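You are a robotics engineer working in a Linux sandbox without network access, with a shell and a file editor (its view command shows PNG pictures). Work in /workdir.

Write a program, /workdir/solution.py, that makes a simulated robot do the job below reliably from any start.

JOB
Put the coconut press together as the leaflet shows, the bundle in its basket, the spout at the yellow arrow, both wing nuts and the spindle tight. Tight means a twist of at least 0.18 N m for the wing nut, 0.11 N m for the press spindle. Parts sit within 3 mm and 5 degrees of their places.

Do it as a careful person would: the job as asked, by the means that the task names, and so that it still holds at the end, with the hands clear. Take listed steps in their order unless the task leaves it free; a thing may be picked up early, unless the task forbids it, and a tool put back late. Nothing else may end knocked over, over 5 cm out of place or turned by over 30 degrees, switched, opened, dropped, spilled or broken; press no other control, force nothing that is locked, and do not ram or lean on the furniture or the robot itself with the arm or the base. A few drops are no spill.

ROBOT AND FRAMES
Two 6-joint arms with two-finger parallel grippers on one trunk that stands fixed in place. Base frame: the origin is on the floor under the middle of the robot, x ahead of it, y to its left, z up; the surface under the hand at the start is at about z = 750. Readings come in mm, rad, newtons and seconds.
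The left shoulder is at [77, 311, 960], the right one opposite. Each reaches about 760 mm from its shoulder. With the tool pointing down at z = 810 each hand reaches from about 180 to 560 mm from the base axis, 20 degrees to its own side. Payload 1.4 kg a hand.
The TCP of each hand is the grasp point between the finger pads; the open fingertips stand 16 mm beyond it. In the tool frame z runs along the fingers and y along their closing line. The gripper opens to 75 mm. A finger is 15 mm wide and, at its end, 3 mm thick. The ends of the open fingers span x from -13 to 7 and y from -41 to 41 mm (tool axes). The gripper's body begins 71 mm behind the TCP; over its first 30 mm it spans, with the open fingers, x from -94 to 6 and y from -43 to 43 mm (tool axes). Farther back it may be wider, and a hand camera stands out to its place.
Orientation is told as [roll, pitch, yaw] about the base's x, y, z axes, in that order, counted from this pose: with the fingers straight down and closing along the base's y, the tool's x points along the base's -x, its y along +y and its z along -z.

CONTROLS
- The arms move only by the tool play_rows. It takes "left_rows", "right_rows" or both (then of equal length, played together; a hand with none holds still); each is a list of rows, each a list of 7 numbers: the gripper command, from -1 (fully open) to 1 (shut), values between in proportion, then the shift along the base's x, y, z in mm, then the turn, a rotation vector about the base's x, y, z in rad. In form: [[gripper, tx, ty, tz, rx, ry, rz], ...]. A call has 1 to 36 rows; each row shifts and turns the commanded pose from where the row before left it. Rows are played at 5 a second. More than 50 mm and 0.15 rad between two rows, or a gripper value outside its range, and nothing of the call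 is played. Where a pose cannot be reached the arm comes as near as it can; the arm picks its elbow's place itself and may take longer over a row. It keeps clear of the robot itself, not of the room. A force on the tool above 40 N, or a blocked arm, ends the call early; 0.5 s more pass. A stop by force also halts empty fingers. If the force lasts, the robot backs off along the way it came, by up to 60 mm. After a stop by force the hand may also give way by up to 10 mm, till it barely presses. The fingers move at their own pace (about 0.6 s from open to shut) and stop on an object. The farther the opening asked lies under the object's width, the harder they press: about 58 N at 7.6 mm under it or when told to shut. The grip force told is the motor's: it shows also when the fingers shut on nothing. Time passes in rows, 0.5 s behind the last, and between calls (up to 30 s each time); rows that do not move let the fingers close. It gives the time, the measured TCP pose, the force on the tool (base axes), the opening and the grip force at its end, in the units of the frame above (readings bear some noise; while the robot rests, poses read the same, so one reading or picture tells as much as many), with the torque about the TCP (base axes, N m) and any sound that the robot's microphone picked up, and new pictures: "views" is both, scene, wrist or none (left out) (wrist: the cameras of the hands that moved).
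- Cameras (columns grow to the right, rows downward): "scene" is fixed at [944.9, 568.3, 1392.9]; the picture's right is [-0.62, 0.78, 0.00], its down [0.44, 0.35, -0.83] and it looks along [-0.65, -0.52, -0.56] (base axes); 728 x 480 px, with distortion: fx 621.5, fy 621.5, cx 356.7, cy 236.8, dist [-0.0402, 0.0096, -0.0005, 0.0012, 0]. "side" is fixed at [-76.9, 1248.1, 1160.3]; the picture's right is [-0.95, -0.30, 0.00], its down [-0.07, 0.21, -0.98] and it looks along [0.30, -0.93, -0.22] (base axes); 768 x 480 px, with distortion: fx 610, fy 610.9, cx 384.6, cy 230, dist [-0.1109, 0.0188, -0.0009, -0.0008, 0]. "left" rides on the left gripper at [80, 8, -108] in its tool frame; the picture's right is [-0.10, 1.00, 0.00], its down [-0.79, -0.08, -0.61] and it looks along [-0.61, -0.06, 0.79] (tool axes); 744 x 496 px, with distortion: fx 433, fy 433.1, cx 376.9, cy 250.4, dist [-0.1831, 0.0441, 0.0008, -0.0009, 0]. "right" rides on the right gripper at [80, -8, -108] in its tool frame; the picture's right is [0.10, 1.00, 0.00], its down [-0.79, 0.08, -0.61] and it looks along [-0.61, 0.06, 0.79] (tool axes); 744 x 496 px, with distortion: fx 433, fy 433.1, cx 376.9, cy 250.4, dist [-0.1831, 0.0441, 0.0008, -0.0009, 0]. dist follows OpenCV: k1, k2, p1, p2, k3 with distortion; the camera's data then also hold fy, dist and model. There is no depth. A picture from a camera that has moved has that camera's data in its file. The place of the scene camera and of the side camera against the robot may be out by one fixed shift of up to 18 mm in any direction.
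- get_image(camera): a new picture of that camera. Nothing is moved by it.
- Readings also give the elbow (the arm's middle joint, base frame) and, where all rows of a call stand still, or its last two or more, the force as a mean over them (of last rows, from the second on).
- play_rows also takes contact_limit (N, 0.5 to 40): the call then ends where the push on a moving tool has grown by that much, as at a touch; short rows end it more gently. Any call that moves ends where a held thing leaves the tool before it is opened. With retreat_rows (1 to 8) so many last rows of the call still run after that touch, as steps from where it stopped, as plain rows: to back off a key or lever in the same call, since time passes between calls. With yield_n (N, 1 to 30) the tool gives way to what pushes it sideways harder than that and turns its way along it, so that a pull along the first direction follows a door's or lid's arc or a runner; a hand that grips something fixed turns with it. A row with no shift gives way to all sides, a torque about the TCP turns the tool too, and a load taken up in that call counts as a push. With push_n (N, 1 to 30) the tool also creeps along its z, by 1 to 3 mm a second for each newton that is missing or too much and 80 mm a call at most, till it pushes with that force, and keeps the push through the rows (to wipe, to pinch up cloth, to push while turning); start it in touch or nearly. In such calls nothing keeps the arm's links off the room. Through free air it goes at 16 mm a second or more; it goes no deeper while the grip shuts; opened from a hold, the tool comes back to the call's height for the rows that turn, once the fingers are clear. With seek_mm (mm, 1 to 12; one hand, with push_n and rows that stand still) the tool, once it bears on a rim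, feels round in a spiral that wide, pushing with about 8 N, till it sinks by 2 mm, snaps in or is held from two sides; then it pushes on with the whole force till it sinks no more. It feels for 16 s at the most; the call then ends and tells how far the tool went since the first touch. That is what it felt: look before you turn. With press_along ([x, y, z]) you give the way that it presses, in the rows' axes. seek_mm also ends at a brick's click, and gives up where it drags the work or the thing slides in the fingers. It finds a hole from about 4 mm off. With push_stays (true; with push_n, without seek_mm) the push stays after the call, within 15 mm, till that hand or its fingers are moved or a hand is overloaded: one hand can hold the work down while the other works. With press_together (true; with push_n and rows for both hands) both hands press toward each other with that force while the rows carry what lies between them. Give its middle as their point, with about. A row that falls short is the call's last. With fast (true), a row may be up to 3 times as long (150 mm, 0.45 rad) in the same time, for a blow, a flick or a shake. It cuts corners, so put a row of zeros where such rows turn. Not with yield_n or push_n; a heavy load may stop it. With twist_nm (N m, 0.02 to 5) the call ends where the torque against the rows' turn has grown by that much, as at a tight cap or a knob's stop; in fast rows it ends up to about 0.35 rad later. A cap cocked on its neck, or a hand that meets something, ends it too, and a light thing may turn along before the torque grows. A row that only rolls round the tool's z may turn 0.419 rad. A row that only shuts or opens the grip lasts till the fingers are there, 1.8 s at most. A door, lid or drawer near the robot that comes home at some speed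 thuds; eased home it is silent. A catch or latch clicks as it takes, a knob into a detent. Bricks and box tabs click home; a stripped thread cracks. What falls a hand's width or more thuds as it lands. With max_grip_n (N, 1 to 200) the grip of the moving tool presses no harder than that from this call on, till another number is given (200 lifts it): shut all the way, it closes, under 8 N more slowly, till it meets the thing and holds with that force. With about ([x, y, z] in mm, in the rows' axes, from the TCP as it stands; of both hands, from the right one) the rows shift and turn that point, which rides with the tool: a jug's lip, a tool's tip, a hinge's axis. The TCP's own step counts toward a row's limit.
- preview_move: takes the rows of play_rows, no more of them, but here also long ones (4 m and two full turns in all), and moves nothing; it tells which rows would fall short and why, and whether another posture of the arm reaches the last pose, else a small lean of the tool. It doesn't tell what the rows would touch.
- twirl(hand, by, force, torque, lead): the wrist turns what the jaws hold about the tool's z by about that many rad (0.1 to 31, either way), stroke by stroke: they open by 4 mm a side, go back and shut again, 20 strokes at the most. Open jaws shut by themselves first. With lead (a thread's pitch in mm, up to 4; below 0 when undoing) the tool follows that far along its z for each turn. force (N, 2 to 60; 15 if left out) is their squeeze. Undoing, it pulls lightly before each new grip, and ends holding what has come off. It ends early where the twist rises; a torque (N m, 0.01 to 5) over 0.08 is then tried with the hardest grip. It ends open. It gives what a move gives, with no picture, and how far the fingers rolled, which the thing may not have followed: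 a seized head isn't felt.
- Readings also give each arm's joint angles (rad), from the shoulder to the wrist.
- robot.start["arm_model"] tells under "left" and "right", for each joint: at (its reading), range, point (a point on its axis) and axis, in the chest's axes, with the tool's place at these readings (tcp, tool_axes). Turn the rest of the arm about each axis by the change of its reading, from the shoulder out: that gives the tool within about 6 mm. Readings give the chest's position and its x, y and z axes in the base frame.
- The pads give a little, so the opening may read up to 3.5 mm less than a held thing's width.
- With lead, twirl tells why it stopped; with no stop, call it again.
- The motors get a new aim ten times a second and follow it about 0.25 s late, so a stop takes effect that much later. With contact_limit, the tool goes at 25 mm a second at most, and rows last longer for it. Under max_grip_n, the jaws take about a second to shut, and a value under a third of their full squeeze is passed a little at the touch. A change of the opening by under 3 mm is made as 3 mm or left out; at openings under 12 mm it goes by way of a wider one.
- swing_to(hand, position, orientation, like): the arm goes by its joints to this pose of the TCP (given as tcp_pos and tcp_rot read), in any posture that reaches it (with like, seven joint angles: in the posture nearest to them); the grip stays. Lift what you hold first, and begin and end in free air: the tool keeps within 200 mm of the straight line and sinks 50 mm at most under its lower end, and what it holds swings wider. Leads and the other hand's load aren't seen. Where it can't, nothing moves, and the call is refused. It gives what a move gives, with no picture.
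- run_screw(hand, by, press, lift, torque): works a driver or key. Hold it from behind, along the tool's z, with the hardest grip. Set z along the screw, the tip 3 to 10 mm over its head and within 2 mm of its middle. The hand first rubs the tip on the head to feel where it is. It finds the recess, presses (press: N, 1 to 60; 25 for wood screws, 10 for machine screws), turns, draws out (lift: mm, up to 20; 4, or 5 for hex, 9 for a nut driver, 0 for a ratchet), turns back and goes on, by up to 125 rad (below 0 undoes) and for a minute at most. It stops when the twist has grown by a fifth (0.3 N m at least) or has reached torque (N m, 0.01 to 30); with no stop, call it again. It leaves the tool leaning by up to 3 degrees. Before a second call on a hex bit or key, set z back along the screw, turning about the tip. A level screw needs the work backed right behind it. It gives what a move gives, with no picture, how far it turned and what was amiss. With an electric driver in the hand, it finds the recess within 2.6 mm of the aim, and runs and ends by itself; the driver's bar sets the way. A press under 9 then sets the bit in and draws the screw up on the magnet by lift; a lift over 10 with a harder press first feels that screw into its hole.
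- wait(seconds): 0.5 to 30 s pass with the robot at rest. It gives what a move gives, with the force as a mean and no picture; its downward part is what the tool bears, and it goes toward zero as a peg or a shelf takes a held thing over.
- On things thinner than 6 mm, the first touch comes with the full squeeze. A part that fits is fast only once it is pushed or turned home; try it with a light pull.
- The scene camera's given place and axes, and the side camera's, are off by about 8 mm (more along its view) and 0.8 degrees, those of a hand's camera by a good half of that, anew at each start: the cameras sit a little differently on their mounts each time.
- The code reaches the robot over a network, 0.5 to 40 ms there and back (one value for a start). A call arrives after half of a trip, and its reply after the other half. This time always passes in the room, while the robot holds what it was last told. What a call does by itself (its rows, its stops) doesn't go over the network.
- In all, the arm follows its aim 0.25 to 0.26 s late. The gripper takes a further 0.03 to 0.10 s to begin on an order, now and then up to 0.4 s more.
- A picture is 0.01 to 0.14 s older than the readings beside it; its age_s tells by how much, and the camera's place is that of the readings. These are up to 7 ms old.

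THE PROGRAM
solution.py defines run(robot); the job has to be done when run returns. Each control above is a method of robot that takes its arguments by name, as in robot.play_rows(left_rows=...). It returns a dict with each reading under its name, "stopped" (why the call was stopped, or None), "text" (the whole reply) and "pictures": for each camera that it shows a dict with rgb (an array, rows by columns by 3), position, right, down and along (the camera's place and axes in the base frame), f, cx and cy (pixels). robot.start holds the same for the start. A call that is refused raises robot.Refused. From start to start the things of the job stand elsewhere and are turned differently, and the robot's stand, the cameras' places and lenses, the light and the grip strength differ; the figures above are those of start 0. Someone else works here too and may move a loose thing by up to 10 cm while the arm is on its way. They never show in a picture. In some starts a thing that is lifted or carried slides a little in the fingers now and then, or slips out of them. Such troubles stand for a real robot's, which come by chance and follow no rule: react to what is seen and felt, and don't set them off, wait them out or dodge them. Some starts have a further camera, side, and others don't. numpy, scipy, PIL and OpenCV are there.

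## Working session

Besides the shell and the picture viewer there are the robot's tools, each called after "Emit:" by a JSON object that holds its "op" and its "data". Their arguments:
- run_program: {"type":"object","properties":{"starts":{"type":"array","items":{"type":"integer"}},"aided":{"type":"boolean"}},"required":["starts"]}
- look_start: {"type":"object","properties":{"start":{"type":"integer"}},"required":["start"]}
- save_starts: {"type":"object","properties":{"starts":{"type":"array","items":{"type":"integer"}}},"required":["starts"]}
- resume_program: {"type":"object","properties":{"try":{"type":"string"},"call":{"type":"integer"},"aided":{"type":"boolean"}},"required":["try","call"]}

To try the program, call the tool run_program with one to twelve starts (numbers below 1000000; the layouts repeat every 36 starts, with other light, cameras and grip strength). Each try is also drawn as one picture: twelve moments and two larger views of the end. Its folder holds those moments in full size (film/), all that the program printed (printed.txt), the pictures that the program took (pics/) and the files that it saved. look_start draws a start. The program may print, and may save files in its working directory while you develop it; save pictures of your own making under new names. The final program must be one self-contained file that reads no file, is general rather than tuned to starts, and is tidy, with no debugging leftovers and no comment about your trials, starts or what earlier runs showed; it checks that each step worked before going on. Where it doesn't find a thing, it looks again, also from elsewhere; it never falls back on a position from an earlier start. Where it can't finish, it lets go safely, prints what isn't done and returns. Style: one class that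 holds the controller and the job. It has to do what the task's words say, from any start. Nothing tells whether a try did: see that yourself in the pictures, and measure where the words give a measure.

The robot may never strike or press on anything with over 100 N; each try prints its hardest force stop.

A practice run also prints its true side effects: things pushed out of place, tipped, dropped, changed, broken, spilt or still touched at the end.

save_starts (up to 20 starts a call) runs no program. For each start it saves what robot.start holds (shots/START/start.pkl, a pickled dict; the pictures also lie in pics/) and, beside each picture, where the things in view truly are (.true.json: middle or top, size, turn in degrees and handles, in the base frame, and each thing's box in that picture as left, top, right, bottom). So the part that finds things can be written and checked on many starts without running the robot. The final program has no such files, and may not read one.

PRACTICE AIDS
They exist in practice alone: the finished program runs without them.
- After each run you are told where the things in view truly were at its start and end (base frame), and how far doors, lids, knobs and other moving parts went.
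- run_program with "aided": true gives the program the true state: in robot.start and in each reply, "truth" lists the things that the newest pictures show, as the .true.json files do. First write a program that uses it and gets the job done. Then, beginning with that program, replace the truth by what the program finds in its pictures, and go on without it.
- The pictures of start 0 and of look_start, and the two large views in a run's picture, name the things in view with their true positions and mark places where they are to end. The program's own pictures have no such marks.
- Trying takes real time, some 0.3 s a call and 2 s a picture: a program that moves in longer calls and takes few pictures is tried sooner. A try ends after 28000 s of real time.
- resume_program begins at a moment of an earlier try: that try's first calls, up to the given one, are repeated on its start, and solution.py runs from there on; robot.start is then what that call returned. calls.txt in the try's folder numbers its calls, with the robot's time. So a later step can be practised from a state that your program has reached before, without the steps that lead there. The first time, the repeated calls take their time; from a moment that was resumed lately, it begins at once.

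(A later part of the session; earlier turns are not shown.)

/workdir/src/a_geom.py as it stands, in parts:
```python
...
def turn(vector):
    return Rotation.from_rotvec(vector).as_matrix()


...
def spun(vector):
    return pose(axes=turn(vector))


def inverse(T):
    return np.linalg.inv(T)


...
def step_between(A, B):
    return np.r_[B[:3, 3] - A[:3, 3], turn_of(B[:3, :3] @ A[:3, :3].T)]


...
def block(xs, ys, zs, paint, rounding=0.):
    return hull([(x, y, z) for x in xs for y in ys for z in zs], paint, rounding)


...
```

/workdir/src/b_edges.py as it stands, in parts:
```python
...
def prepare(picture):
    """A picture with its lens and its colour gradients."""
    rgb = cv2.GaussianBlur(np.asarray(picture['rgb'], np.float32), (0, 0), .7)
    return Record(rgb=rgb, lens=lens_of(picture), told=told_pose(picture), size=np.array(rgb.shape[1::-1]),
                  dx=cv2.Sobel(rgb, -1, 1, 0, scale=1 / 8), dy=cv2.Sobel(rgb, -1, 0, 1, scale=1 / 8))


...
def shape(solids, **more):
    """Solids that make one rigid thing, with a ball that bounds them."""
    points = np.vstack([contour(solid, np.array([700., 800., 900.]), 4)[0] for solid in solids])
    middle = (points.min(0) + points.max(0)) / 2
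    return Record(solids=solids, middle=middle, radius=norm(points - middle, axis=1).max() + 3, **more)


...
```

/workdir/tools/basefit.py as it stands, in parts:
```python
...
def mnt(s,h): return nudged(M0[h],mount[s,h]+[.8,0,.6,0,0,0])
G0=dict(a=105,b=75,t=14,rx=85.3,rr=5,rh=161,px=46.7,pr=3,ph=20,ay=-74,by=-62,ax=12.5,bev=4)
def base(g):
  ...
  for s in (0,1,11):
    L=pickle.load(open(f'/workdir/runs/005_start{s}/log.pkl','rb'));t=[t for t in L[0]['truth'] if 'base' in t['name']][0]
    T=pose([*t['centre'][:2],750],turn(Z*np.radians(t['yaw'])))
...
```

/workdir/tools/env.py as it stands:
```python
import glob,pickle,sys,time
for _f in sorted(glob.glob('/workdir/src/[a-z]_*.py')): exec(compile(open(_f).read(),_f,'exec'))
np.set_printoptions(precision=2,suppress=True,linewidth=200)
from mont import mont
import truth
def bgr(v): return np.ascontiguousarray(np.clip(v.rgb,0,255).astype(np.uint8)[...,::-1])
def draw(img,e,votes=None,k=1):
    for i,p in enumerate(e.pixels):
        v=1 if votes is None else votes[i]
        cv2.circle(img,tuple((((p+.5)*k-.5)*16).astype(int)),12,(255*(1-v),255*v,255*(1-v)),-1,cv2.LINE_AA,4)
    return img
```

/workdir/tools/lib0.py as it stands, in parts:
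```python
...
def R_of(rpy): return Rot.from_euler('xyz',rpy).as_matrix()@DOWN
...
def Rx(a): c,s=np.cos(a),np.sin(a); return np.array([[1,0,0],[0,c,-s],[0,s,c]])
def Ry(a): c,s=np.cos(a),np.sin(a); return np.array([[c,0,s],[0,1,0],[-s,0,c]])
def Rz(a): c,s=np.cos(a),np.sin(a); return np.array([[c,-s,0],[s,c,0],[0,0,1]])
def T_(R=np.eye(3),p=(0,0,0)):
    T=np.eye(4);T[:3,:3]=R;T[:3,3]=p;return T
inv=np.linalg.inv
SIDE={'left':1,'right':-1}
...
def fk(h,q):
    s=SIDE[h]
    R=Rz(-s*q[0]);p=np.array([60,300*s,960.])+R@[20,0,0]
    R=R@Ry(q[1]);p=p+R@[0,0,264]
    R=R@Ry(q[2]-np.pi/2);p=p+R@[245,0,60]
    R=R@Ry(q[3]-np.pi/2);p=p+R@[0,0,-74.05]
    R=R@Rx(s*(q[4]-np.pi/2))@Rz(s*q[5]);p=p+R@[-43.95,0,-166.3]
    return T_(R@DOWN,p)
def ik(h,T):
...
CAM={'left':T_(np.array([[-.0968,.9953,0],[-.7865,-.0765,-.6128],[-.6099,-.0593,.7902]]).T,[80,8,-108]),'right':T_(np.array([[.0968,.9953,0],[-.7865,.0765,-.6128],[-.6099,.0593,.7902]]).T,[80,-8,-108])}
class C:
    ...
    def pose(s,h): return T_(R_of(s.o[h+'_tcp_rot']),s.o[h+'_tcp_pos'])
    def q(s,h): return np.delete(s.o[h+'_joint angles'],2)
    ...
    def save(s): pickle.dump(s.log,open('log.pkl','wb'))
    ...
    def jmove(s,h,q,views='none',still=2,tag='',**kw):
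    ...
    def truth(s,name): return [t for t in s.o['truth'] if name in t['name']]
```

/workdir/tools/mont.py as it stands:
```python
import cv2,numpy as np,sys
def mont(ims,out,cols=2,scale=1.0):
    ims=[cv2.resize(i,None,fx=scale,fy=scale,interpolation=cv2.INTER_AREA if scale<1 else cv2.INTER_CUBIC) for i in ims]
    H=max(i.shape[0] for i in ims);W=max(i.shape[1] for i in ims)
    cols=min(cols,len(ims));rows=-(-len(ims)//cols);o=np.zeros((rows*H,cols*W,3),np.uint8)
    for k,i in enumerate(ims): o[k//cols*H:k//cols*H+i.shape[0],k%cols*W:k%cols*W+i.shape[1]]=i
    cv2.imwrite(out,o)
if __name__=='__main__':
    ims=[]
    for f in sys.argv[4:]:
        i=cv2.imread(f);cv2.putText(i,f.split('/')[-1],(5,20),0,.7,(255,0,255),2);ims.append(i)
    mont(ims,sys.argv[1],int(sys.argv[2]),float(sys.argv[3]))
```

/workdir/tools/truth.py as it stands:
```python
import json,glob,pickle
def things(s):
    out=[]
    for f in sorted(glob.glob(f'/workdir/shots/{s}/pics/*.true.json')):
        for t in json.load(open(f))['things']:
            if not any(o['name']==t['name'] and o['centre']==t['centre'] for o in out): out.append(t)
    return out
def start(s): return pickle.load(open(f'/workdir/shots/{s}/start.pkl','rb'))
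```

```bash
cd /workdir/tools; cat > kinfit.py <<'E'
from env import *
import lib0
from lib0 import Rx,Ry,Rz,SIDE
np.set_printoptions(precision=1,suppress=True,linewidth=200)
V=pickle.load(open('V.pkl','rb'))
def chain(h,q):
    s=SIDE[h];P=[];A=[]
    p=np.array([60,300*s,960.]);P.append(p);A.append(-s*Z)
    R=Rz(-s*q[0]);p=p+R@[20,0,0];P.append(p);A.append(R[:,1])
    R=R@Ry(q[1]);p=p+R@[0,0,264];P.append(p);A.append(R[:,1])
    R=R@Ry(q[2]-np.pi/2);p=p+R@[245,0,60];P.append(p);A.append(R[:,1])
    R=R@Ry(q[3]-np.pi/2);p=p+R@[0,0,-74.05];P.append(p);A.append(s*R[:,0]);m5=p+R@[50,0,30]
    R=R@Rx(s*(q[4]-np.pi/2));P.append(p);A.append(s*R[:,2]);R=R@Rz(s*q[5])
    M=[(1,1.47,(P[1]+P[2])/2),(2,.98,(P[2]+P[3])/2),(3,.47,m5),(4,.4,p),(5,.55,p+R@[-3,0,-85])]
    tau=np.array([sum(A[j]@np.cross(c-P[j],[0,0,-9.81e-3*m]) for k,m,c in M if k>=j) for j in range(6)])
    return np.array(P),np.array(A),p+R@[-43.95,0,-166.3],tau
def feats(v):
    P,A,t,tau=chain(v.h,v.q);J=np.hstack([np.cross(A,t-P),A]).T*1e-3;R=v.tool[:3,:3];Jo=J.copy();Jo[:3]=0;Jp=J-Jo
    W=np.vstack([np.hstack([np.eye(3),np.zeros((3,3))]),np.hstack([np.cross(np.eye(3),t-v.T[:3,3]),np.eye(3)])*1e-3]).T
    Wo=W[:,3:].copy();Wo[:3]=0
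    TT=np.block([[R,0*R],[0*R,R*1e-3]]);d=np.sign(v.qc-v.qp)
    return dict(world=W[:,[0,1,2,5]],tilt=W[:,3:5],off=J,offo=Jo,offp=Jp,sag=(J*tau)[:,1:5],sago=(Jo*tau)[:,1:5],sagp=(Jp*tau)[:,1:5],tool=TT,toolp=TT[:,:3],toolo=TT[:,3:],wo=Wo,back=J*d,backo=Jo*d,gain=J*v.q,gaino=Jo*v.q,sgn=(J*np.tanh(tau/.03))[:,3:5],sgno=(Jo*np.tanh(tau/.03))[:,3:5])
def fit(names,show=False):
    tot=[];res=[]
    for s in (0,1,11):
        for h in SIDE:
            U=[v for v in V if v.s==s and v.h==h];A=[];b=[];Ls=[]
            for v in U:
                t=v.cam@inverse(v.M);y=step_between(v.tool,t);G=np.eye(6);G[:3,3:]=np.cross(np.eye(3),t[:3,3]-v.cam[:3,3]).T
                C=G@np.linalg.inv(v.r.information)@G.T+np.diag([.01]*3+[1e-6]*3);Lw=np.linalg.inv(np.linalg.cholesky(C))
                f=feats(v);A.append(Lw@np.hstack([f[n] for n in names]));b.append(Lw@y);Ls.append(np.linalg.inv(Lw))
            A=np.array(A);b=np.array(b);n=A.shape[2];Af=A.reshape(-1,n);H=Af.T@Af+np.eye(n)/30**2;g=Af.T@b.ravel()
            for a,y,Li in zip(A,b,Ls):
                x=np.linalg.solve(H-a.T@a,g-a.T@y);tot.append(((y-a@x)**2).mean());res.append(Li@(y-a@x))
            x=np.linalg.solve(H,g)
            if show: print(s,h,*[f'{nm}{p}' for nm,p in zip(names,np.split(x,np.cumsum([f[n].shape[1] for n in names])))])
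    print(names,'chi %.2f med %.2f'%(np.mean(tot),np.median(tot)),np.round(np.std(res,0)*[1,1,1,1e3,1e3,1e3],2).tolist())
if __name__=='__main__':
  for n in ('off','off sag','off sag toolo','off offo','off offo sag','off offo sag sago','offp offo sag toolp','off sag wo','off sag wo toolo','off offo sag tool','off offo sag tool back','off offo sag tool gain','off offo sag tool sgn','off offo sag tool wo tilt','off sag tool gain tilt'):
    fit(['world']+n.split())
  fit('world offp offo sag tool'.split(),1)
E
python3 kinfit.py
```

```text
['world', 'off'] chi 15.03 med 9.92 [1.83, 1.28, 1.83, 4.5, 3.16, 4.6]
['world', 'off', 'sag'] chi 14.52 med 9.59 [1.82, 1.22, 1.84, 4.6, 3.47, 4.69]
['world', 'off', 'sag', 'toolo'] chi 14.52 med 9.83 [1.8, 1.28, 1.83, 4.57, 4.14, 4.6]
['world', 'off', 'offo'] chi 12.32 med 8.94 [1.75, 1.19, 1.87, 3.4, 3.22, 4.56]
['world', 'off', 'offo', 'sag'] chi 10.87 med 8.47 [1.74, 1.18, 1.78, 3.63, 3.39, 4.65]
['world', 'off', 'offo', 'sag', 'sago'] chi 11.03 med 8.87 [1.73, 1.22, 1.8, 3.48, 3.54, 4.63]
['world', 'offp', 'offo', 'sag', 'toolp'] chi 10.70 med 8.13 [1.71, 1.18, 1.75, 3.55, 3.44, 4.63]
['world', 'off', 'sag', 'wo'] chi 8.88 med 6.24 [1.72, 1.14, 1.73, 2.89, 3.19, 4.58]
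['world', 'off', 'sag', 'wo', 'toolo'] chi 8.92 med 6.11 [1.71, 1.16, 1.74, 2.9, 3.5, 4.65]
['world', 'off', 'offo', 'sag', 'tool'] chi 10.37 med 8.48 [1.7, 1.17, 1.75, 3.34, 3.7, 4.63]
['world', 'off', 'offo', 'sag', 'tool', 'back'] chi 8.65 med 5.08 [1.62, 1.09, 1.73, 3.62, 3.51, 3.58]
['world', 'off', 'offo', 'sag', 'tool', 'gain'] chi 10.76 med 8.05 [1.61, 1.15, 1.66, 3.4, 3.54, 4.17]
['world', 'off', 'offo', 'sag', 'tool', 'sgn'] chi 10.31 med 7.89 [1.68, 1.18, 1.74, 3.45, 3.45, 4.65]
['world', 'off', 'offo', 'sag', 'tool', 'wo', 'tilt'] chi 8.40 med 6.64 [1.69, 1.15, 1.5, 3.14, 3.03, 4.62]
['world', 'off', 'sag', 'tool', 'gain', 'tilt'] chi 7.55 med 5.93 [1.57, 1.11, 1.42, 2.92, 2.87, 3.89]
0 left world[ 9.9  1.1 -3.2  1.7] offp[ -1.2  -4.7  23.1  31.4 -13.5   0.1] offo[-3.5 12.  12.  12.   3.3 17.1] sag[ 0.8 -3.1  8.8 -3.7] tool[  0.   -2.   -4.   -2.2  -1.2 -17.1]
0 right world[ 3.8  2.6 -2.7  0.2] offp[ 1.1 -1.9 32.9 14.1 19.3  0.1] offo[-1.2 11.7 11.7 11.7 29.  15.9] sag[ 0.3 -4.4  2.   2.8] tool[ 0.5  1.7 -5.   0.8 -0.6 15.9]
1 left world[ 1.7  2.7 -0.8 17. ] offp[ -7.5   1.9  55.1  -7.  -38.1   0. ] offo[-10.9  12.9  12.9  12.9 -20.4   6.3] sag[ 0.2 -9.2 16.3  5.2] tool[ 0.3 -0.9 -3.  -3.   1.1 -6.3]
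1 right world[ 4.7  3.7 -6.2  5.6] offp[ 7.6  0.2 74.8  8.6 13.9 -0.1] offo[ -2.2  21.8  21.8  21.8  31.9 -15.2] sag[ -0.1 -13.5  12.5  -9.3] tool[ -0.   -1.2  -6.6   0.4  -2.5 -15.2]
11 left world[-16.1   2.4  -4.    9.9] offp[ -3.4  -2.7 -33.7 -40.4 -33.8   0. ] offo[ -2.  -29.5 -29.5 -29.5 -18.6   6.5] sag[ 1.1  2.2  2.7 13.9] tool[ 0.2 -0.5 -2.5 -2.3  0.1 -6.5]
11 right world[ 8.3  4.  -1.8  5.5] offp[ 6.6  2.3 53.5 29.8 29.2 -0. ] offo[-2.2 23.9 23.9 23.9 36.8 -5.6] sag[ 0.  -9.2 17.  11.2] tool[ 0.5 -0.1 -3.8  0.8 -1.8 -5.6]
['world', 'offp', 'offo', 'sag', 'tool'] chi 10.36 med 8.40 [1.7, 1.17, 1.75, 3.35, 3.7, 4.63]
```

```bash
cd /workdir/tools; cat > t.py <<'E'
from kinfit import *
names='world off sag wo toolp'.split()
for s,h in ((0,'left'),(0,'right'),(11,'left'),(11,'right')):
    U=[v for v in V if v.s==s and v.h==h];A=[];b=[];Ls=[]
    for v in U:
        t=v.cam@inverse(v.M);y=step_between(v.tool,t);G=np.eye(6);G[:3,3:]=np.cross(np.eye(3),t[:3,3]-v.cam[:3,3]).T
        C=G@np.linalg.inv(v.r.information)@G.T+np.diag([.25]*3+[4e-6]*3);Lw=np.linalg.inv(np.linalg.cholesky(C))
        f=feats(v);A.append(Lw@np.hstack([f[n] for n in names]));b.append(Lw@y);Ls.append(np.linalg.inv(Lw))
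    A=np.array(A);b=np.array(b);n=A.shape[2];Af=A.reshape(-1,n);x=np.linalg.solve(Af.T@Af+np.eye(n)/900,Af.T@b.ravel())
    print(s,h,x)
    for v,a,y,Li in list(zip(U,A,b,Ls))[:18 if s==0 and h=='left' or s==11 and h=='right' else 0]:
        r=Li@(y-a@x);print('%.2f'%v.r.match,r*[1,1,1,1e3,1e3,1e3],np.linalg.solve(feats(v)['off'],r),v.qc-v.qp,(v.q-v.qc)*1e3)
E
python3 t.py
```

```text
0 left [  7.7   1.6   1.1  -2.4  -0.3  -0.2   5.1  27.9  -7.5  46.1   0.8  -0.4  14.   26.1   2.4 -20.1  -2.5  -0.   -0.1  -0.1]
0.73 [ 0.   0.5 -0.3  1.3 -1.8  0.5] [-0.2 -1.7  2.2 -0.9  2.1 -0.6] [ 0.9 -0.1  0.3 -0.4 -0.   1. ] [ -6.    5.2  -4.1   6.5  -4.8 -10.1]
0.75 [ 0.6 -0.7  2.   2.7  2.1 -2.5] [  3.2   5.3 -13.8  10.9   2.3   0.4] [-0.6  0.2 -0.2  0.4 -0.4 -2. ] [  1.1 -11.2  11.4  -7.7   5.2   7.3]
0.73 [-0.4 -1.   1.3  3.9  3.7  2.2] [  2.5   8.7 -12.2  10.4  -0.1   5.3] [ 0.9 -0.3  0.3 -0.1  0.8  0.9] [ -8.4   1.7  -5.7   1.9  -9.7 -11.1]
0.80 [ 0.  -0.6  0.2  1.8 -2.2  1.3] [ 4.5 -0.4 -0.4 -1.2  4.7  4.4] [-0.7  0.   0.1 -0.2 -0.5  0.3] [-2.  -3.2 -7.1  5.1  0.4 -8.4]
0.81 [-0.   0.5  0.3 -2.   0.3  2.7] [-2.1 -1.6  0.4  0.3 -1.7  0.9] [ 0.1  0.4 -0.5  0.4  0.1 -0.9] [ -4.8 -11.3  13.2 -10.1  -6.1   9.5]
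0.81 [-0.2  0.   0.3 -0.7 -0.1 -3.1] [ 0.1  0.  -1.   2.  -0.8 -3.1] [-0.3  0.1  0.  -0.1 -0.3  0.5] [  4.8 -10.    3.9   3.1   8.6  -3.1]
0.80 [ 0.5  0.5 -0.4  1.7 -1.   0.7] [-1.   0.6  0.  -0.4  1.8 -0.8] [ 0.3  0.1 -0.1 -0.2  0.2  0.9] [ -3.3 -12.8  13.   -1.9  -7.3  -7. ]
0.81 [ 0.3  0.3 -0.7 -0.6  0.5  1.1] [-1.6  0.4  2.1 -2.4 -0.8 -0.4] [ 0.  -0.1 -0.1  0.3  0.1 -1.2] [-4.9 10.4  9.7 -5.3 -6.3  9.2]
0.85 [ 0.8  0.8 -1.2  0.5 -0.7  1.7] [-2.5 -1.3  6.7 -5.6  0.7 -0.9] [ 0.1  0.3 -0.4  0.1  0.1  1.9] [-3.2 -8.1  4.5 -2.3 -2.5 -3.7]
0.82 [ 0.6 -0.   0.9 -0.7  1.3  1.2] [-1.5  3.7 -9.5  6.3 -1.4 -0.3] [ 0.1  0.1  0.  -0.   0.1 -2.9] [-4.5 -8.  -3.2  0.7 -5.5  4.9]
0.68 [-0.1 -0.3 -0.1  0.3 -0.7 -2.2] [ 1.1 -0.1  0.7 -1.   0.6 -1.1] [-0.2 -0.  -0.   0.  -0.1  1.4] [ 3.9 15.   2.1  0.   6.6 -6.9]
0.82 [ 0.2  0.2 -0.  -2.1  0.6 -0.1] [-1.4 -1.6  1.8 -1.8 -1.8 -1.7] [ 0.3 -0.1  0.1  0.   0.3 -1.2] [-3.2 14.5 -6.4  0.4 -7.   4.5]
0.81 [-0.  -0.1 -0.1 -0.7  1.7 -2.8] [-0.4  0.7 -0.7  1.1 -1.6 -3.2] [-0.3 -0.2  0.1 -0.  -0.3 -0.1] [  1.1  13.4 -11.4   3.4   4.2   6.8]
0.79 [ 0.2  0.1 -1.1 -1.1  0.4  1.5] [-0.9 -0.6  5.2 -5.  -0.9  0.9] [ 0.2 -0.3  0.4 -0.4  0.1  3.2] [-3.6 11.7 -9.3  8.6 -2.5 -4.5]
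0.77 [-0.3  0.3 -0.4 -3.1 -2.9  3.3] [ 0.2 -4.1  7.5 -6.3  0.9  3.7] [ 0.1  0.5 -0.5  0.2  0.3 -2.6] [-3.1 -9.1  4.5  0.  -8.4  6.4]
0.78 [ 0.2 -0.7 -0.3  2.8 -1.  -1.5] [ 2.6  3.2 -4.1  1.3  2.9  1.2] [-0.5 -0.  -0.1  0.2 -0.5  1.6] [ 3.4 -6.4 10.2 -6.9  5.3 -7.1]
0.73 [-0.9 -1.2  1.5  1.5  1.1 -4.6] [  3.8   2.9 -10.9   9.9   1.1  -0.9] [-0.2  0.1 -0.1  0.  -0.4  0.7] [  2.2 -10.9   6.7  -1.4   8.5  -4.6]
0.74 [-1.  -0.1 -1.4  1.7 -2.   1. ] [ 3.6 -0.2  6.5 -3.2  2.5  5.3] [ 0.9 -0.2  0.3 -0.1  1.  -1.2] [ -1.9  13.1  -9.8   4.7 -10.    2.7]
0 right [  0.9   0.2   0.7  -0.1  -0.4   3.2 -10.7   3.1  19.5  40.4   0.4   3.6   0.5   1.8  -6.8  -9.6   6.1   0.7  -0.4  -2.7]
11 left [-17.4   3.   -1.3   7.5  -2.8  -3.6 -42.6 -46.7 -31.1  26.2   1.2   4.2   5.8  28.8   5.6 -17.7  -9.1   0.2   0.6  -0.3]
11 right [ 5.9  2.8  1.4  7.   6.2 -0.4  7.7 19.4 32.4 -6.4  0.5  0.4 13.  21.  -0.2 -8.7 -5.6  0.4  0.3 -1.8]
0.70 [-0.3 -0.4  3.2 -1.6  3.3 -8.5] [ -1.3   3.3 -17.1  19.3  -1.4   7.8] [ 1.2  0.1  0.1 -0.1  0.4 -0.7] [ -1.6 -10.8   2.    2.6  -2.7   7.1]
0.75 [ 0.4  1.1  0.2  0.6 -0.5  0.8] [ 1.2  4.1 -7.   2.1  0.   0.5] [-0.3  0.4 -0.6  0.2 -0.2 -0.1] [  3.5 -12.6  12.   -5.8   8.2   5.7]
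0.70 [ 1.6 -1.6  4.9 -3.9  0.5  9.7] [ -5.8  10.  -32.4  26.3   0.8 -15.9] [-0.3 -0.3  0.2  0.2 -0.3 -0.8] [ 6.7  6.8 -2.7 -2.9  8.8  7.5]
0.72 [ 0.8 -0.6  0.1  3.3 -0.4 -3. ] [-3.  -1.9  2.2 -3.  -1.9 -0. ] [ 0.3  0.5 -0.3 -0.   0.3  0.4] [ -0.6 -20.1  18.9  -5.1  -8.6  -2.6]
0.69 [-0.7  0.8 -0.7 -0.1  1.2  2.7] [ 2.9  0.1  2.7 -1.8 -0.6  0.2] [-0.2 -0.4  0.3 -0.  -0.3  0.5] [ 5.7  8.4 -1.9  3.1  7.8 -2.2]
0.75 [ 1.2 -0.8 -0.9  1.7 -0.7 -1.5] [-4.4 -0.7  4.3 -5.2 -1.1 -2.8] [ 0.1  0.   0.1 -0.2  0.1  1.2] [ -2.3 -11.5  -3.9   2.5  -6.   -8.6]
0.66 [ -4.9   0.3   1.7  -3.2  -6.8 -12.2] [ 20.3  12.8 -15.4  28.9   6.4  40.3] [ 0.7 -0.3  0.5  0.   0.7 -0.5] [-0.7  8.4 -7.7  7.9 -7.7  7.6]
0.68 [ 0.7 -0.3 -1.9  4.2 -3.6  5.3] [ -0.4  -6.7  15.5 -17.1   3.   -6.6] [-0.1  0.2 -0.3  0.1 -0.1  0.9] [  2.5  -7.7   6.1  -5.2   4.8 -10. ]
0.68 [ 0.4 -0.5 -1.5  0.5 -1.7  0.6] [-1.3 -3.  10.  -8.8  1.  -2. ] [-0.5  0.1 -0.3  0.1 -0.3 -0.5] [ -0.8 -10.2  13.1  -8.7   0.2   2.9]
0.75 [-0.3 -0.2 -0.7 -0.5  1.4  1.5] [-0.2 -0.5  3.4 -1.9 -0.8 -1.6] [-0.1  0.1 -0.  -0.1 -0.1  1.7] [ 2.6 -9.1  4.9  7.5  4.  -7.8]
0.75 [-0.3  1.9  1.2 -0.8  0.4  3.3] [  4.5   4.7 -10.2   6.3   0.7   1. ] [-0.1 -0.4  0.3 -0.2 -0.  -3.4] [ 2.2 10.5 -7.1  6.3  0.6  7.1]
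0.72 [-0.3  0.2 -0.2 -1.3 -1.5  2.6] [ 1.6  0.1  0.2 -0.5  1.8 -1.4] [-0.1  0.2 -0.2  0.1 -0.2  3.1] [  1.6 -10.1   7.   -1.1   3.2  -7.1]
0.76 [ 0.4  0.6 -0.3 -4.4  2.1  0.3] [  1.5   7.8 -11.4   7.8   2.5   0.9] [-0.1  0.2 -0.2  0.1 -0.1 -0.2] [  1.9 -13.1   9.7  -4.    6.9   3.2]
0.64 [ 1.1 -0.7 -2.2 -1.2 -0.8 -1.4] [-3.2 -0.2  9.  -8.8  0.9 -2.1] [ 0.6 -0.4  0.6 -0.2  0.6  0.4] [ -5.4   6.3  -4.8   4.9 -10.9 -10.9]
0.72 [-0.5  0.1 -1.  -0.  -1.3  3.3] [ 1.8 -2.3  6.4 -4.9  0.6 -1.7] [-0.6  0.1 -0.3  0.2 -0.5 -1.2] [-0.2 -6.5  8.6 -5.7  2.7  4.2]
0.72 [-2.  -1.1  3.3 -4.   2.9 -8.5] [  3.    0.7 -13.7  19.6   1.   11.6] [ 0.3 -0.1  0.2 -0.   0.2 -1.3] [-5.5  9.6 -7.4  7.4 -8.7  7.9]
0.75 [-0.1  0.2 -0.7  4.2 -0.   0.9] [-1.6 -2.5  4.8 -4.4 -4.1 -1.6] [-0.4 -0.2  0.2 -0.2 -0.3 -0.8] [ -2.2  13.3 -18.5  14.7   4.3   2.5]
0.77 [ 0.4  0.3  0.2 -1.  -3.   3.7] [ 1.4  1.5 -4.3  1.2  2.5 -2. ] [-0.1  0.7 -0.5  0.3 -0.2  2.8] [ 2.9 -9.5  7.2 -3.8  9.  -3.3]
```

```bash
cd /workdir; cat > tools/e4.py <<'E'
def run(robot):
    c=C(robot)
    b=np.array(c.truth('base')[0]['centre'])-[0,0,50]
    rng=np.random.default_rng(1)
    for h in SIDE:
        c.jmove(h,ik(h,T_(R_of([0,-.2,0]),[300,450*SIDE[h],1020])))
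    pts=np.array([[0,45,16,1],[0,-45,16,1],[-94,65,-50,1],[-94,-65,-50,1],[110,0,-115,1],[-44,0,-200,1]]).T
    for h in SIDE:
        s=SIDE[h]
        home=ik(h,c.cmd[h]);Q=[]
        def safe(T):
            P=T@pts;return P[2].min()>945 and P[0].max()<600 and P[0].min()>150 and (s*P[1]).min()>-200
        for _ in range(250000):
            q=rng.uniform([-.5,-.9,.3,-1.4,.5,-2],[1.9,1.4,2.8,1.47,2.7,2]);T=fk(h,q)
            if not safe(T): continue
            Tc=T@CAM[h];p=inv(Tc)@np.r_[b,1]
            if 230<p[2]<480 and abs(p[0]/p[2])<.35 and -.42<p[1]/p[2]<-.18: Q.append(q)
        Q=np.array(Q);S=[Q[0]];w=np.array([1,1,1,1,1,.3])
        for i in range(55): S.append(Q[np.argmax(np.min([np.linalg.norm((Q-x)*w,axis=1) for x in S],0))])
        while S:
            q0=ik(h,c.cmd[h]);q=S.pop(int(np.argmin([np.linalg.norm(x-q0) for x in S])))
            if not all(safe(fk(h,q0+(q-q0)*u)) for u in np.linspace(.05,1,12)): continue
            c.jmove(h,q,'wrist',tag='base_'+h)
            if np.abs(c.q(h)-q).max()>.06: print('short',c.q(h),q);c.cmd[h]=c.pose(h)
        c.jmove(h,ik(h,T_(R_of([0,-.8,0]),[400,200*s,1100])))
        c.jmove(h,home)
    c.save()
E
cat tools/lib0.py tools/e4.py > solution.py
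```

```text
(no output)
```

Emit:
{"op": "run_program", "data": {"starts": [0,11], "aided": true}}

```text
start 0: the program ran to its end; ended at 244 s after 115 calls; force stops 0; side effects: none; picture: runs/007_start0/film.png
truly, at the start (base frame, mm): press base middle [390.0, 26.0, 830.0], turned 18.0 degrees; spouted drip pan middle [469.0, 241.0, 770.0], turned -70.0 degrees; punched press basket middle [294.0, 282.0, 795.0], turned 101.0 degrees; grated coconut bundle middle [225.0, 395.0, 784.0], turned -132.0 degrees; pressing plate middle [405.0, 471.0, 783.0], turned 98.0 degrees; spacer tube middle [461.0, -179.0, 815.0], turned -83.0 degrees; spacer tube middle [469.0, -239.0, 815.0], turned -83.0 degrees; cross beam middle [527.0, -202.0, 770.0], turned -79.0 degrees; wing nut middle [269.0, -248.0, 770.0], turned -149.0 degrees; wing nut middle [280.0, -373.0, 770.0], turned 165.0 degrees; press spindle middle [454.0, -357.0, 769.0], turned 51.0 degrees; coconut press parts board middle [384.0, 326.0, 754.0], turned -86.0 degrees; coconut press parts board middle [383.0, -275.0, 769.0], turned -83.0 degrees
truly, at the end (base frame, mm): press base middle [390.0, 26.0, 830.0], turned 18.0 degrees; spouted drip pan middle [469.0, 241.0, 770.0], turned -70.0 degrees; punched press basket middle [294.0, 282.0, 795.0], turned 101.0 degrees; grated coconut bundle middle [225.0, 395.0, 784.0], turned -132.0 degrees; pressing plate middle [405.0, 471.0, 783.0], turned 98.0 degrees; spacer tube middle [461.0, -179.0, 815.0], turned -83.0 degrees; spacer tube middle [469.0, -239.0, 815.0], turned -83.0 degrees; cross beam middle [527.0, -202.0, 770.0], turned -79.0 degrees; wing nut middle [269.0, -248.0, 770.0], turned -149.0 degrees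; wing nut middle [280.0, -373.0, 770.0], turned 165.0 degrees; press spindle middle [454.0, -357.0, 769.0], turned 51.0 degrees; coconut press parts board middle [384.0, 326.0, 754.0], turned -86.0 degrees; coconut press parts board middle [383.0, -275.0, 769.0], turned -83.0 degrees

start 11: the program ran to its end; ended at 253 s after 115 calls; force stops 0; side effects: none; picture: runs/007_start11/film.png
truly, at the start (base frame, mm): press base middle [367.0, -18.0, 830.0], turned 77.0 degrees; spouted drip pan middle [451.0, 297.0, 770.0], turned -157.0 degrees; punched press basket middle [269.0, 271.0, 795.0], turned -77.0 degrees; grated coconut bundle middle [239.0, 412.0, 784.0], turned 161.0 degrees; pressing plate middle [393.0, 414.0, 783.0], turned -87.0 degrees; spacer tube middle [460.0, -263.0, 815.0], turned -86.0 degrees; spacer tube middle [464.0, -323.0, 815.0], turned -86.0 degrees; cross beam middle [352.0, -410.0, 770.0], turned 97.0 degrees; wing nut middle [237.0, -349.0, 770.0], turned 164.0 degrees; wing nut middle [268.0, -449.0, 770.0], turned 152.0 degrees; press spindle middle [518.0, -420.0, 768.0], turned -7.0 degrees; coconut press parts board middle [383.0, 332.0, 754.0], turned -87.0 degrees; coconut press parts board middle [376.0, -354.0, 769.0], turned -86.0 degrees
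truly, at the end (base frame, mm): press base middle [367.0, -18.0, 830.0], turned 77.0 degrees; spouted drip pan middle [451.0, 297.0, 770.0], turned -157.0 degrees; punched press basket middle [269.0, 271.0, 795.0], turned -77.0 degrees; grated coconut bundle middle [239.0, 412.0, 784.0], turned 161.0 degrees; pressing plate middle [393.0, 414.0, 783.0], turned -87.0 degrees; spacer tube middle [460.0, -263.0, 815.0], turned -86.0 degrees; spacer tube middle [464.0, -323.0, 815.0], turned -86.0 degrees; cross beam middle [352.0, -410.0, 770.0], turned 97.0 degrees; wing nut middle [237.0, -349.0, 770.0], turned 164.0 degrees; wing nut middle [268.0, -449.0, 770.0], turned 152.0 degrees; press spindle middle [518.0, -420.0, 768.0], turned -7.0 degrees; coconut press parts board middle [376.0, -354.0, 769.0], turned -86.0 degrees; coconut press parts board middle [383.0, 332.0, 754.0], turned -87.0 degrees
```

```bash
cd /workdir/tools; cp V.pkl V5.pkl; sed -i 's/runs\/005_start/runs\/007_start/; s/for s in (0,1,11)/for s in (0,11)/; s/px=46.7,pr=3,/px=46.2,pr=3.3,/; s/ay=-74/ay=-73.4/; s/bev=4)/bev=4.6)/' basefit.py; sed -i 's/for s in (0,1,11)/for s in (0,11)/' kinfit.py; python3 basefit.py 1.5 | tail -1; python3 kinfit.py
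```

```text
3 21.832399129867554 [0.572 0.641 0.671 0.685 0.691 0.697 0.708 0.712 0.72  0.731 0.738 0.744 0.749 0.754 0.762 0.766 0.772 0.777 0.784 0.793 0.798 0.805 0.812 0.825 0.838] {'a': 105.0, 'b': 74.91, 't': 14.0, 'rx': 85.34, 'rr': 4.86, 'rh': 161.06, 'px': 46.06, 'pr': 3.29, 'ph': 20.22, 'ay': -73.58, 'by': -62.04, 'ax': 12.54, 'bev': 4.08}
['world', 'off'] chi 12.37 med 10.16 [1.42, 2.36, 2.48, 5.95, 3.98, 5.38]
['world', 'off', 'sag'] chi 10.19 med 8.01 [1.32, 2.31, 2.4, 5.33, 3.36, 5.3]
['world', 'off', 'sag', 'toolo'] chi 10.03 med 7.67 [1.32, 2.34, 2.37, 5.31, 3.36, 5.29]
['world', 'off', 'offo'] chi 11.41 med 8.41 [1.45, 2.39, 2.46, 5.26, 4.13, 5.41]
['world', 'off', 'offo', 'sag'] chi 9.54 med 7.05 [1.39, 2.35, 2.37, 5.1, 3.42, 5.35]
['world', 'off', 'offo', 'sag', 'sago'] chi 9.08 med 6.42 [1.37, 2.34, 2.43, 5.02, 3.46, 5.38]
['world', 'offp', 'offo', 'sag', 'toolp'] chi 9.37 med 6.70 [1.4, 2.33, 2.35, 4.99, 3.49, 5.38]
['world', 'off', 'sag', 'wo'] chi 8.49 med 5.31 [1.37, 2.36, 2.38, 4.43, 3.11, 5.14]
['world', 'off', 'sag', 'wo', 'toolo'] chi 8.21 med 5.32 [1.35, 2.38, 2.36, 4.39, 3.13, 5.16]
['world', 'off', 'offo', 'sag', 'tool'] chi 9.27 med 6.51 [1.36, 2.35, 2.34, 4.89, 3.42, 5.36]
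['world', 'off', 'offo', 'sag', 'tool', 'back'] chi 7.15 med 4.86 [1.35, 2.23, 2.33, 4.89, 3.34, 4.76]
['world', 'off', 'offo', 'sag', 'tool', 'gain'] chi 8.64 med 6.19 [1.32, 2.29, 2.27, 4.66, 3.53, 5.39]
['world', 'off', 'offo', 'sag', 'tool', 'sgn'] chi 9.49 med 6.67 [1.37, 2.34, 2.33, 4.98, 3.45, 5.37]
['world', 'off', 'offo', 'sag', 'tool', 'wo', 'tilt'] chi 7.44 med 4.72 [1.29, 2.34, 2.3, 4.28, 3.17, 5.15]
['world', 'off', 'sag', 'tool', 'gain', 'tilt'] chi 6.99 med 4.76 [1.26, 2.27, 2.19, 4.21, 3.21, 5.13]
0 left world[ 5.9  4.   1.7 -3.1] offp[  1.5   5.7  -1.5  19.2 -10.5   0.1] offo[-1.3  6.9  6.9  6.9  0.7 18.9] sag[ 0.5  0.9  4.5 -7.6] tool[ -0.4  -1.9  -1.2  -1.4  -0.8 -18.9]
0 right world[ 1.6  0.4 -0.5 -0.5] offp[-0.6 -3.1 -7.1  9.1 19.2  0.1] offo[-0.4 -0.3 -0.3 -0.3 26.  15.3] sag[0.5 1.8 5.  1. ] tool[ 0.1  1.5 -1.7  2.   0.1 15.3]
11 left world[-18.5   5.9  -0.4   6.6] offp[  0.1  -6.8 -32.6 -64.  -32.8   0. ] offo[ -2.6 -32.7 -32.7 -32.7 -20.1   7. ] sag[1.3 3.5 4.2 9. ] tool[ 0.2 -0.7  0.  -0.7 -1.6 -7. ]
11 right world[ 6.3  3.  -2.8  6.6] offp[  4.7  -6.9 -10.8  32.7  30.8  -0. ] offo[ 1.   5.4  5.4  5.4 33.9 -3.3] sag[0.8 1.8 5.3 4.2] tool[ 0.3 -0.3 -2.1  1.  -1.2 -3.3]
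['world', 'offp', 'offo', 'sag', 'tool'] chi 9.27 med 6.51 [1.36, 2.35, 2.34, 4.89, 3.42, 5.36]
```

```bash
cd /workdir/tools; cat > t.py <<'E'
from kinfit import *
from scipy.optimize import least_squares
def run(use,show=False):
  allr=[];chi=[]
  for s in (0,11):
   for h in SIDE:
    U=[v for v in V if v.s==s and v.h==h]
    for v in U:
        v.t=v.cam@inverse(v.M);G=np.eye(6);G[:3,3:]=np.cross(np.eye(3),v.t[:3,3]-v.cam[:3,3]).T
        v.C=G@np.linalg.inv(v.r.information)@G.T+np.diag([.01]*3+[1e-6]*3);v.L=np.linalg.inv(np.linalg.cholesky(v.C));v.tau=chain(h,v.q)[3]
        v.F=dict(off=1,sag=v.tau,back=np.sign(v.qc-v.q),gain=v.q-[.5,.3,1.5,1,1.57,0],s1=np.sin(v.q),c1=np.cos(v.q),s2=np.sin(2*v.q),c2=np.cos(2*v.q),s3=np.sin(3*v.q),c3=np.cos(3*v.q),sgn=np.tanh(v.tau/.05))
    def raw(x):
        o=[]
        for v in U:
            dq=sum(x[10+6*i:16+6*i]*v.F[n] for i,n in enumerate(use))*1e-3
            T=pose(x[:3]+v.T[:3,3])@spun(Z*x[3]*1e-3)@pose(-v.T[:3,3])@lib0.fk(h,v.q+dq)@pose(x[4:7]*.03,turn(x[7:10]*1e-4));o.append(step_between(T,v.t))
        return np.array(o)
    f=lambda x:np.r_[np.concatenate([v.L@r for v,r in zip(U,raw(x))]),x/30]
    x=least_squares(f,np.zeros(10+6*len(use)),loss='soft_l1',f_scale=2,max_nfev=12).x
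    r=raw(x);allr.append(r);c=np.array([((v.L@a)**2).mean() for v,a in zip(U,r)]);chi+=list(c)
    if show:
        print(s,h,x[:4],x[4:7]*.03,*[f'{n}{x[10+6*i:16+6*i]}' for i,n in enumerate(use)])
        for i in np.argsort(-c)[:3]: print('    ',i,round(c[i]),round(U[i].r.match,2),r[i]*[1,1,1,1e3,1e3,1e3],np.sqrt(np.diag(U[i].C))[:3],U[i].q)
  print(use,np.percentile(chi,[25,50,75,90,100]),np.round(np.median(abs(np.vstack(allr)),0)*1.48*[1,1,1,1e3,1e3,1e3],2).tolist())
run(['off','sag'],1)
for u in ('back','back gain','back sgn','back s1 c1','back s2 c2'): run(['off','sag']+u.split())
run('off sag back gain sgn s2 c2'.split(),1)
E
python3 t.py
```

```text
0 left [ 4.4  3.5  2.1 -1.2] [-0.4 -0.4  0. ] off[ -0.8   3.8 -18.6  17.8  -3.   37.4] sag[-0.   0.6  3.9  4.2 -3.6  1.3]
     38 21 0.7 [-1.8  4.   8.2  3.6 -5.1 14.8] [0.5 0.7 0.9] [-0.2  0.5  1.2  1.4  0.7  1.8]
     52 16 0.74 [-0.9  2.4  1.1  5.1 -5.2 -6.7] [0.7 0.5 1.2] [ 0.5 -0.6  2.4  0.9  1.3  1.9]
     8 16 0.78 [-2.5 -2.  -0.7  4.3 -5.6  1.1] [0.3 0.4 0.4] [ 1.   0.5  1.1  1.3  2.1 -0.7]
0 right [ 1.4  1.1 -0.3 -0.9] [ 0.1  0.2 -1.1] off[ -1.3  -4.7 -10.8   9.9  23.9  30. ] sag[-0.   0.6  2.6  5.1  4.7 63.5]
     11 48 0.7 [  0.5 -10.2   6.   -0.5   5.4   6.4] [0.5 0.9 0.9] [ 0.6 -0.2  1.6  1.4  1.3 -0.7]
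     0 44 0.61 [  2.1 -10.    5.1   2.2   0.2  15.9] [0.5 0.7 0.9] [0.  0.1 1.8 1.3 1.2 0. ]
     31 41 0.57 [ 1.9 -9.2  8.4 -4.6 -1.4 29. ] [0.5 0.8 1. ] [-0.1  0.1  1.8  1.4  0.5 -0.4]
11 left [-19.2   4.6  -2.8   6.4] [-0.1  0.  -0.1] off[ -1.7  -0.7 -19.  -53.8 -22.8  15.7] sag[ 0.   1.  -1.5  7.9 10.1  0.2]
     13 32 0.78 [ -3.9   3.1   8.    6.2 -11.3  10.9] [0.6 0.5 0.9] [-0.2 -0.   2.   1.4  0.7  1.2]
     28 31 0.69 [  2.5  10.2  -3.4 -30.7   5.2   1.2] [0.4 0.9 1.2] [0.1 0.3 1.8 0.9 0.8 1.9]
     4 27 0.71 [-5.6  0.3  4.8  9.8 -1.1 15.9] [0.7 0.5 0.8] [ 1.  -0.3  1.9  1.2  1.9 -0.9]
11 right [ 6.   2.8 -2.5  4.6] [ 0.2  0.  -1.1] off[  3.5  -5.7 -17.   34.2  32.2  -5.3] sag[-0.   0.8  2.5  5.7  8.8 -7.7]
     52 33 0.68 [  2.1   6.5   7.3 -26.4   5.7   7.5] [0.8 0.5 0.8] [0.2 0.2 1.6 1.3 1.  1.8]
     49 23 0.74 [-1.8  2.3 -0.5 -6.4 -3.2  2. ] [0.3 0.3 0.3] [ 1.   0.7  0.9  1.4  1.9 -1.4]
     10 21 0.7 [ -1.8   4.1   5.1 -10.5  -7.7   8.8] [0.4 0.6 0.7] [ 0.9  0.3  1.2  1.2  1.7 -1.8]
['off', 'sag'] [ 3.5  6.7 12.6 20.8 47.8] [0.77, 1.13, 1.28, 4.79, 3.63, 4.2]
['off', 'sag', 'back'] [ 2.6  4.9 10.7 18.4 40.1] [0.78, 0.91, 1.23, 4.32, 3.82, 3.31]
['off', 'sag', 'back', 'gain'] [ 2.6  5.4  9.6 17.9 40.8] [0.69, 0.95, 1.36, 4.12, 3.58, 3.49]
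['off', 'sag', 'back', 'sgn'] [ 2.3  4.6  8.9 16.8 43.6] [0.71, 0.88, 1.19, 3.65, 3.27, 3.23]
['off', 'sag', 'back', 's1', 'c1'] [ 2.3  5.1  8.9 16.5 41.4] [0.69, 1.02, 1.38, 3.84, 3.31, 3.43]
['off', 'sag', 'back', 's2', 'c2'] [ 2.4  5.2  9.2 16.3 41. ] [0.68, 0.98, 1.29, 3.76, 3.29, 3.58]
0 left [ 5.3  3.   1.9 -1.1] [-0.2 -0.2 -0.9] off[ -1.4 -41.8   5.7  11.1  -3.8  39.8] sag[-0.   7.5 -0.4  7.3 33.3 -0.4] back[-1.4 -0.4  0.9  0.3  0.5 -0.9] gain[ -9.  -22.3  -8.2  -3.5  14.4  -0.8] sgn[ 0.   0.   5.7  0.5  1.5 -8.5] s2[  8.5 -16.3  -5.4  -0.3  -2.2  -1.2] c2[-4.2 -0.3  2.3 -4.7 -5.5  0.4]
     38 16 0.7 [-2.2  2.8  8.1  4.6 -5.7 11.8] [0.5 0.7 0.9] [-0.2  0.5  1.2  1.4  0.7  1.8]
     7 16 0.79 [-0.5 -0.8 -2.7  9.5 -5.3  1.7] [0.3 0.4 0.5] [ 1.2  0.3  1.6  1.3  2.1 -0.6]
     6 13 0.73 [-1.1 -0.3 -2.8  5.5 -5.3  0.2] [0.4 0.3 0.5] [ 1.3  0.5  1.2  1.4  2.4 -0.1]
0 right [ 1.3  0.4  1.4 -0.1] [ 0.4  0.3 -1. ] off[ -0.4 -48.2   0.1  -4.6  22.4  32.1] sag[-0.   4.7  1.3 11.8 27.1  0.7] back[-1.1 -0.3  0.7  0.7  0.6 -0.4] gain[  1.  -17.5   6.5  14.8   1.2   0.8] sgn[ 0.  15.4  0.1  0.9  4.4 11.7] s2[  0.7  -5.6   1.9   3.8 -10.1  -0.5] c2[ 0.4  2.7  0.   1.7 -4.1 -0.6]
     31 38 0.57 [ 2.2 -9.   8.5 -5.9  1.9 26.3] [0.5 0.8 1. ] [-0.1  0.1  1.8  1.4  0.5 -0.4]
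     0 34 0.61 [ 2.1 -9.1  5.3  3.2  2.  15.3] [0.5 0.7 0.9] [0.  0.1 1.8 1.3 1.2 0. ]
     14 34 0.64 [ 0.7 -7.7  5.6 -2.   5.4 19.1] [0.7 0.9 1.7] [ 0.9 -0.5  2.2  0.8  2.  -0.6]
11 left [-18.2   3.7  -7.2   6.1] [-0. -0.  0.] off[ -1.5  -6.4  -8.1 -24.4 -20.8  15.2] sag[-0.   0.  -4.8 -6.7  0.2  0.1] back[-1.4  0.1 -1.  -0.4  0.6  0.5] gain[-2.5  1.5 -2.  -6.1  2.6 -1.3] sgn[-0.   5.6 -8.1  3.7  2.1  1.2] s2[ 2.2  0.4  1.1  1.7  2.1 -0.6] c2[-3.7  3.3  0.6 10.1  1.  -0.6]
     4 29 0.71 [-5.8  0.   5.2 10.6 -0.1 16. ] [0.7 0.5 0.8] [ 1.  -0.3  1.9  1.2  1.9 -0.9]
     12 29 0.66 [ -9.2   3.7   6.9   5.6 -13.7   6.5] [0.8 0.5 1. ] [-0.2 -0.2  2.2  1.   0.6  0.8]
     28 28 0.69 [  1.9   9.7  -3.3 -32.8  -1.6  -1.2] [0.4 0.9 1.2] [0.1 0.3 1.8 0.9 0.8 1.9]
11 right [5.3 2.3 0.5 4.4] [ 0.3  0.2 -0.5] off[  3.6 -20.3  -0.4  14.   32.8  -4.3] sag[ 0.   3.4  1.  13.1 27.5 -0.1] back[-2.1 -0.4 -0.1  0.1 -0.2 -0.5] gain[-7.4 -4.1 -2.9 11.3 16.2  0.2] sgn[ 0.  -1.1 -0.4  2.6  1.4 -2.7] s2[ 3.6 -7.7 -3.4  3.8  3.8  0. ] c2[-3.1  4.   2.7 -0.4 -1.1  0.5]
     52 28 0.68 [  2.2   5.7   7.5 -24.7   6.5   5. ] [0.8 0.5 0.8] [0.2 0.2 1.6 1.3 1.  1.8]
     24 16 0.73 [  0.5  -0.2   8.2 -10.9  -0.2   1.6] [0.5 0.6 0.9] [ 0.7 -0.1  1.6  1.4  1.7 -2. ]
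     18 15 0.68 [ 0.8 -9.6  0.5 19.6  3.3  3.3] [0.5 1.2 1. ] [ 0.5 -0.6  2.1  0.8  1.4 -1.8]
['off', 'sag', 'back', 'gain', 'sgn', 's2', 'c2'] [ 2.1  4.1  7.9 15.9 37.6] [0.66, 0.92, 1.23, 3.64, 3.34, 3.6]
```

```bash
cd /workdir/tools; cat > t2.py <<'E'
from env import *
V=pickle.load(open('V.pkl','rb'));ims=[]
for s,l in ((0,[('right',11),('right',31)]),(11,[('left',28),('right',52)])):
    L=pickle.load(open(f'/workdir/runs/007_start{s}/log.pkl','rb'))
    for h,i in l:
        o=[o for o in L if o['tag']=='base_'+h][i];v=[v for v in V if v.s==s and v.h==h][i]
        ims.append(draw(cv2.resize(bgr(prepare(o['pictures'][h])),None,fx=2,fy=2),v.e,v.r.votes,2)[:560,300:1200])
mont(ims,'../tmp/a.png',2,.9)
E
python3 t2.py
```

```text
(no output)
```

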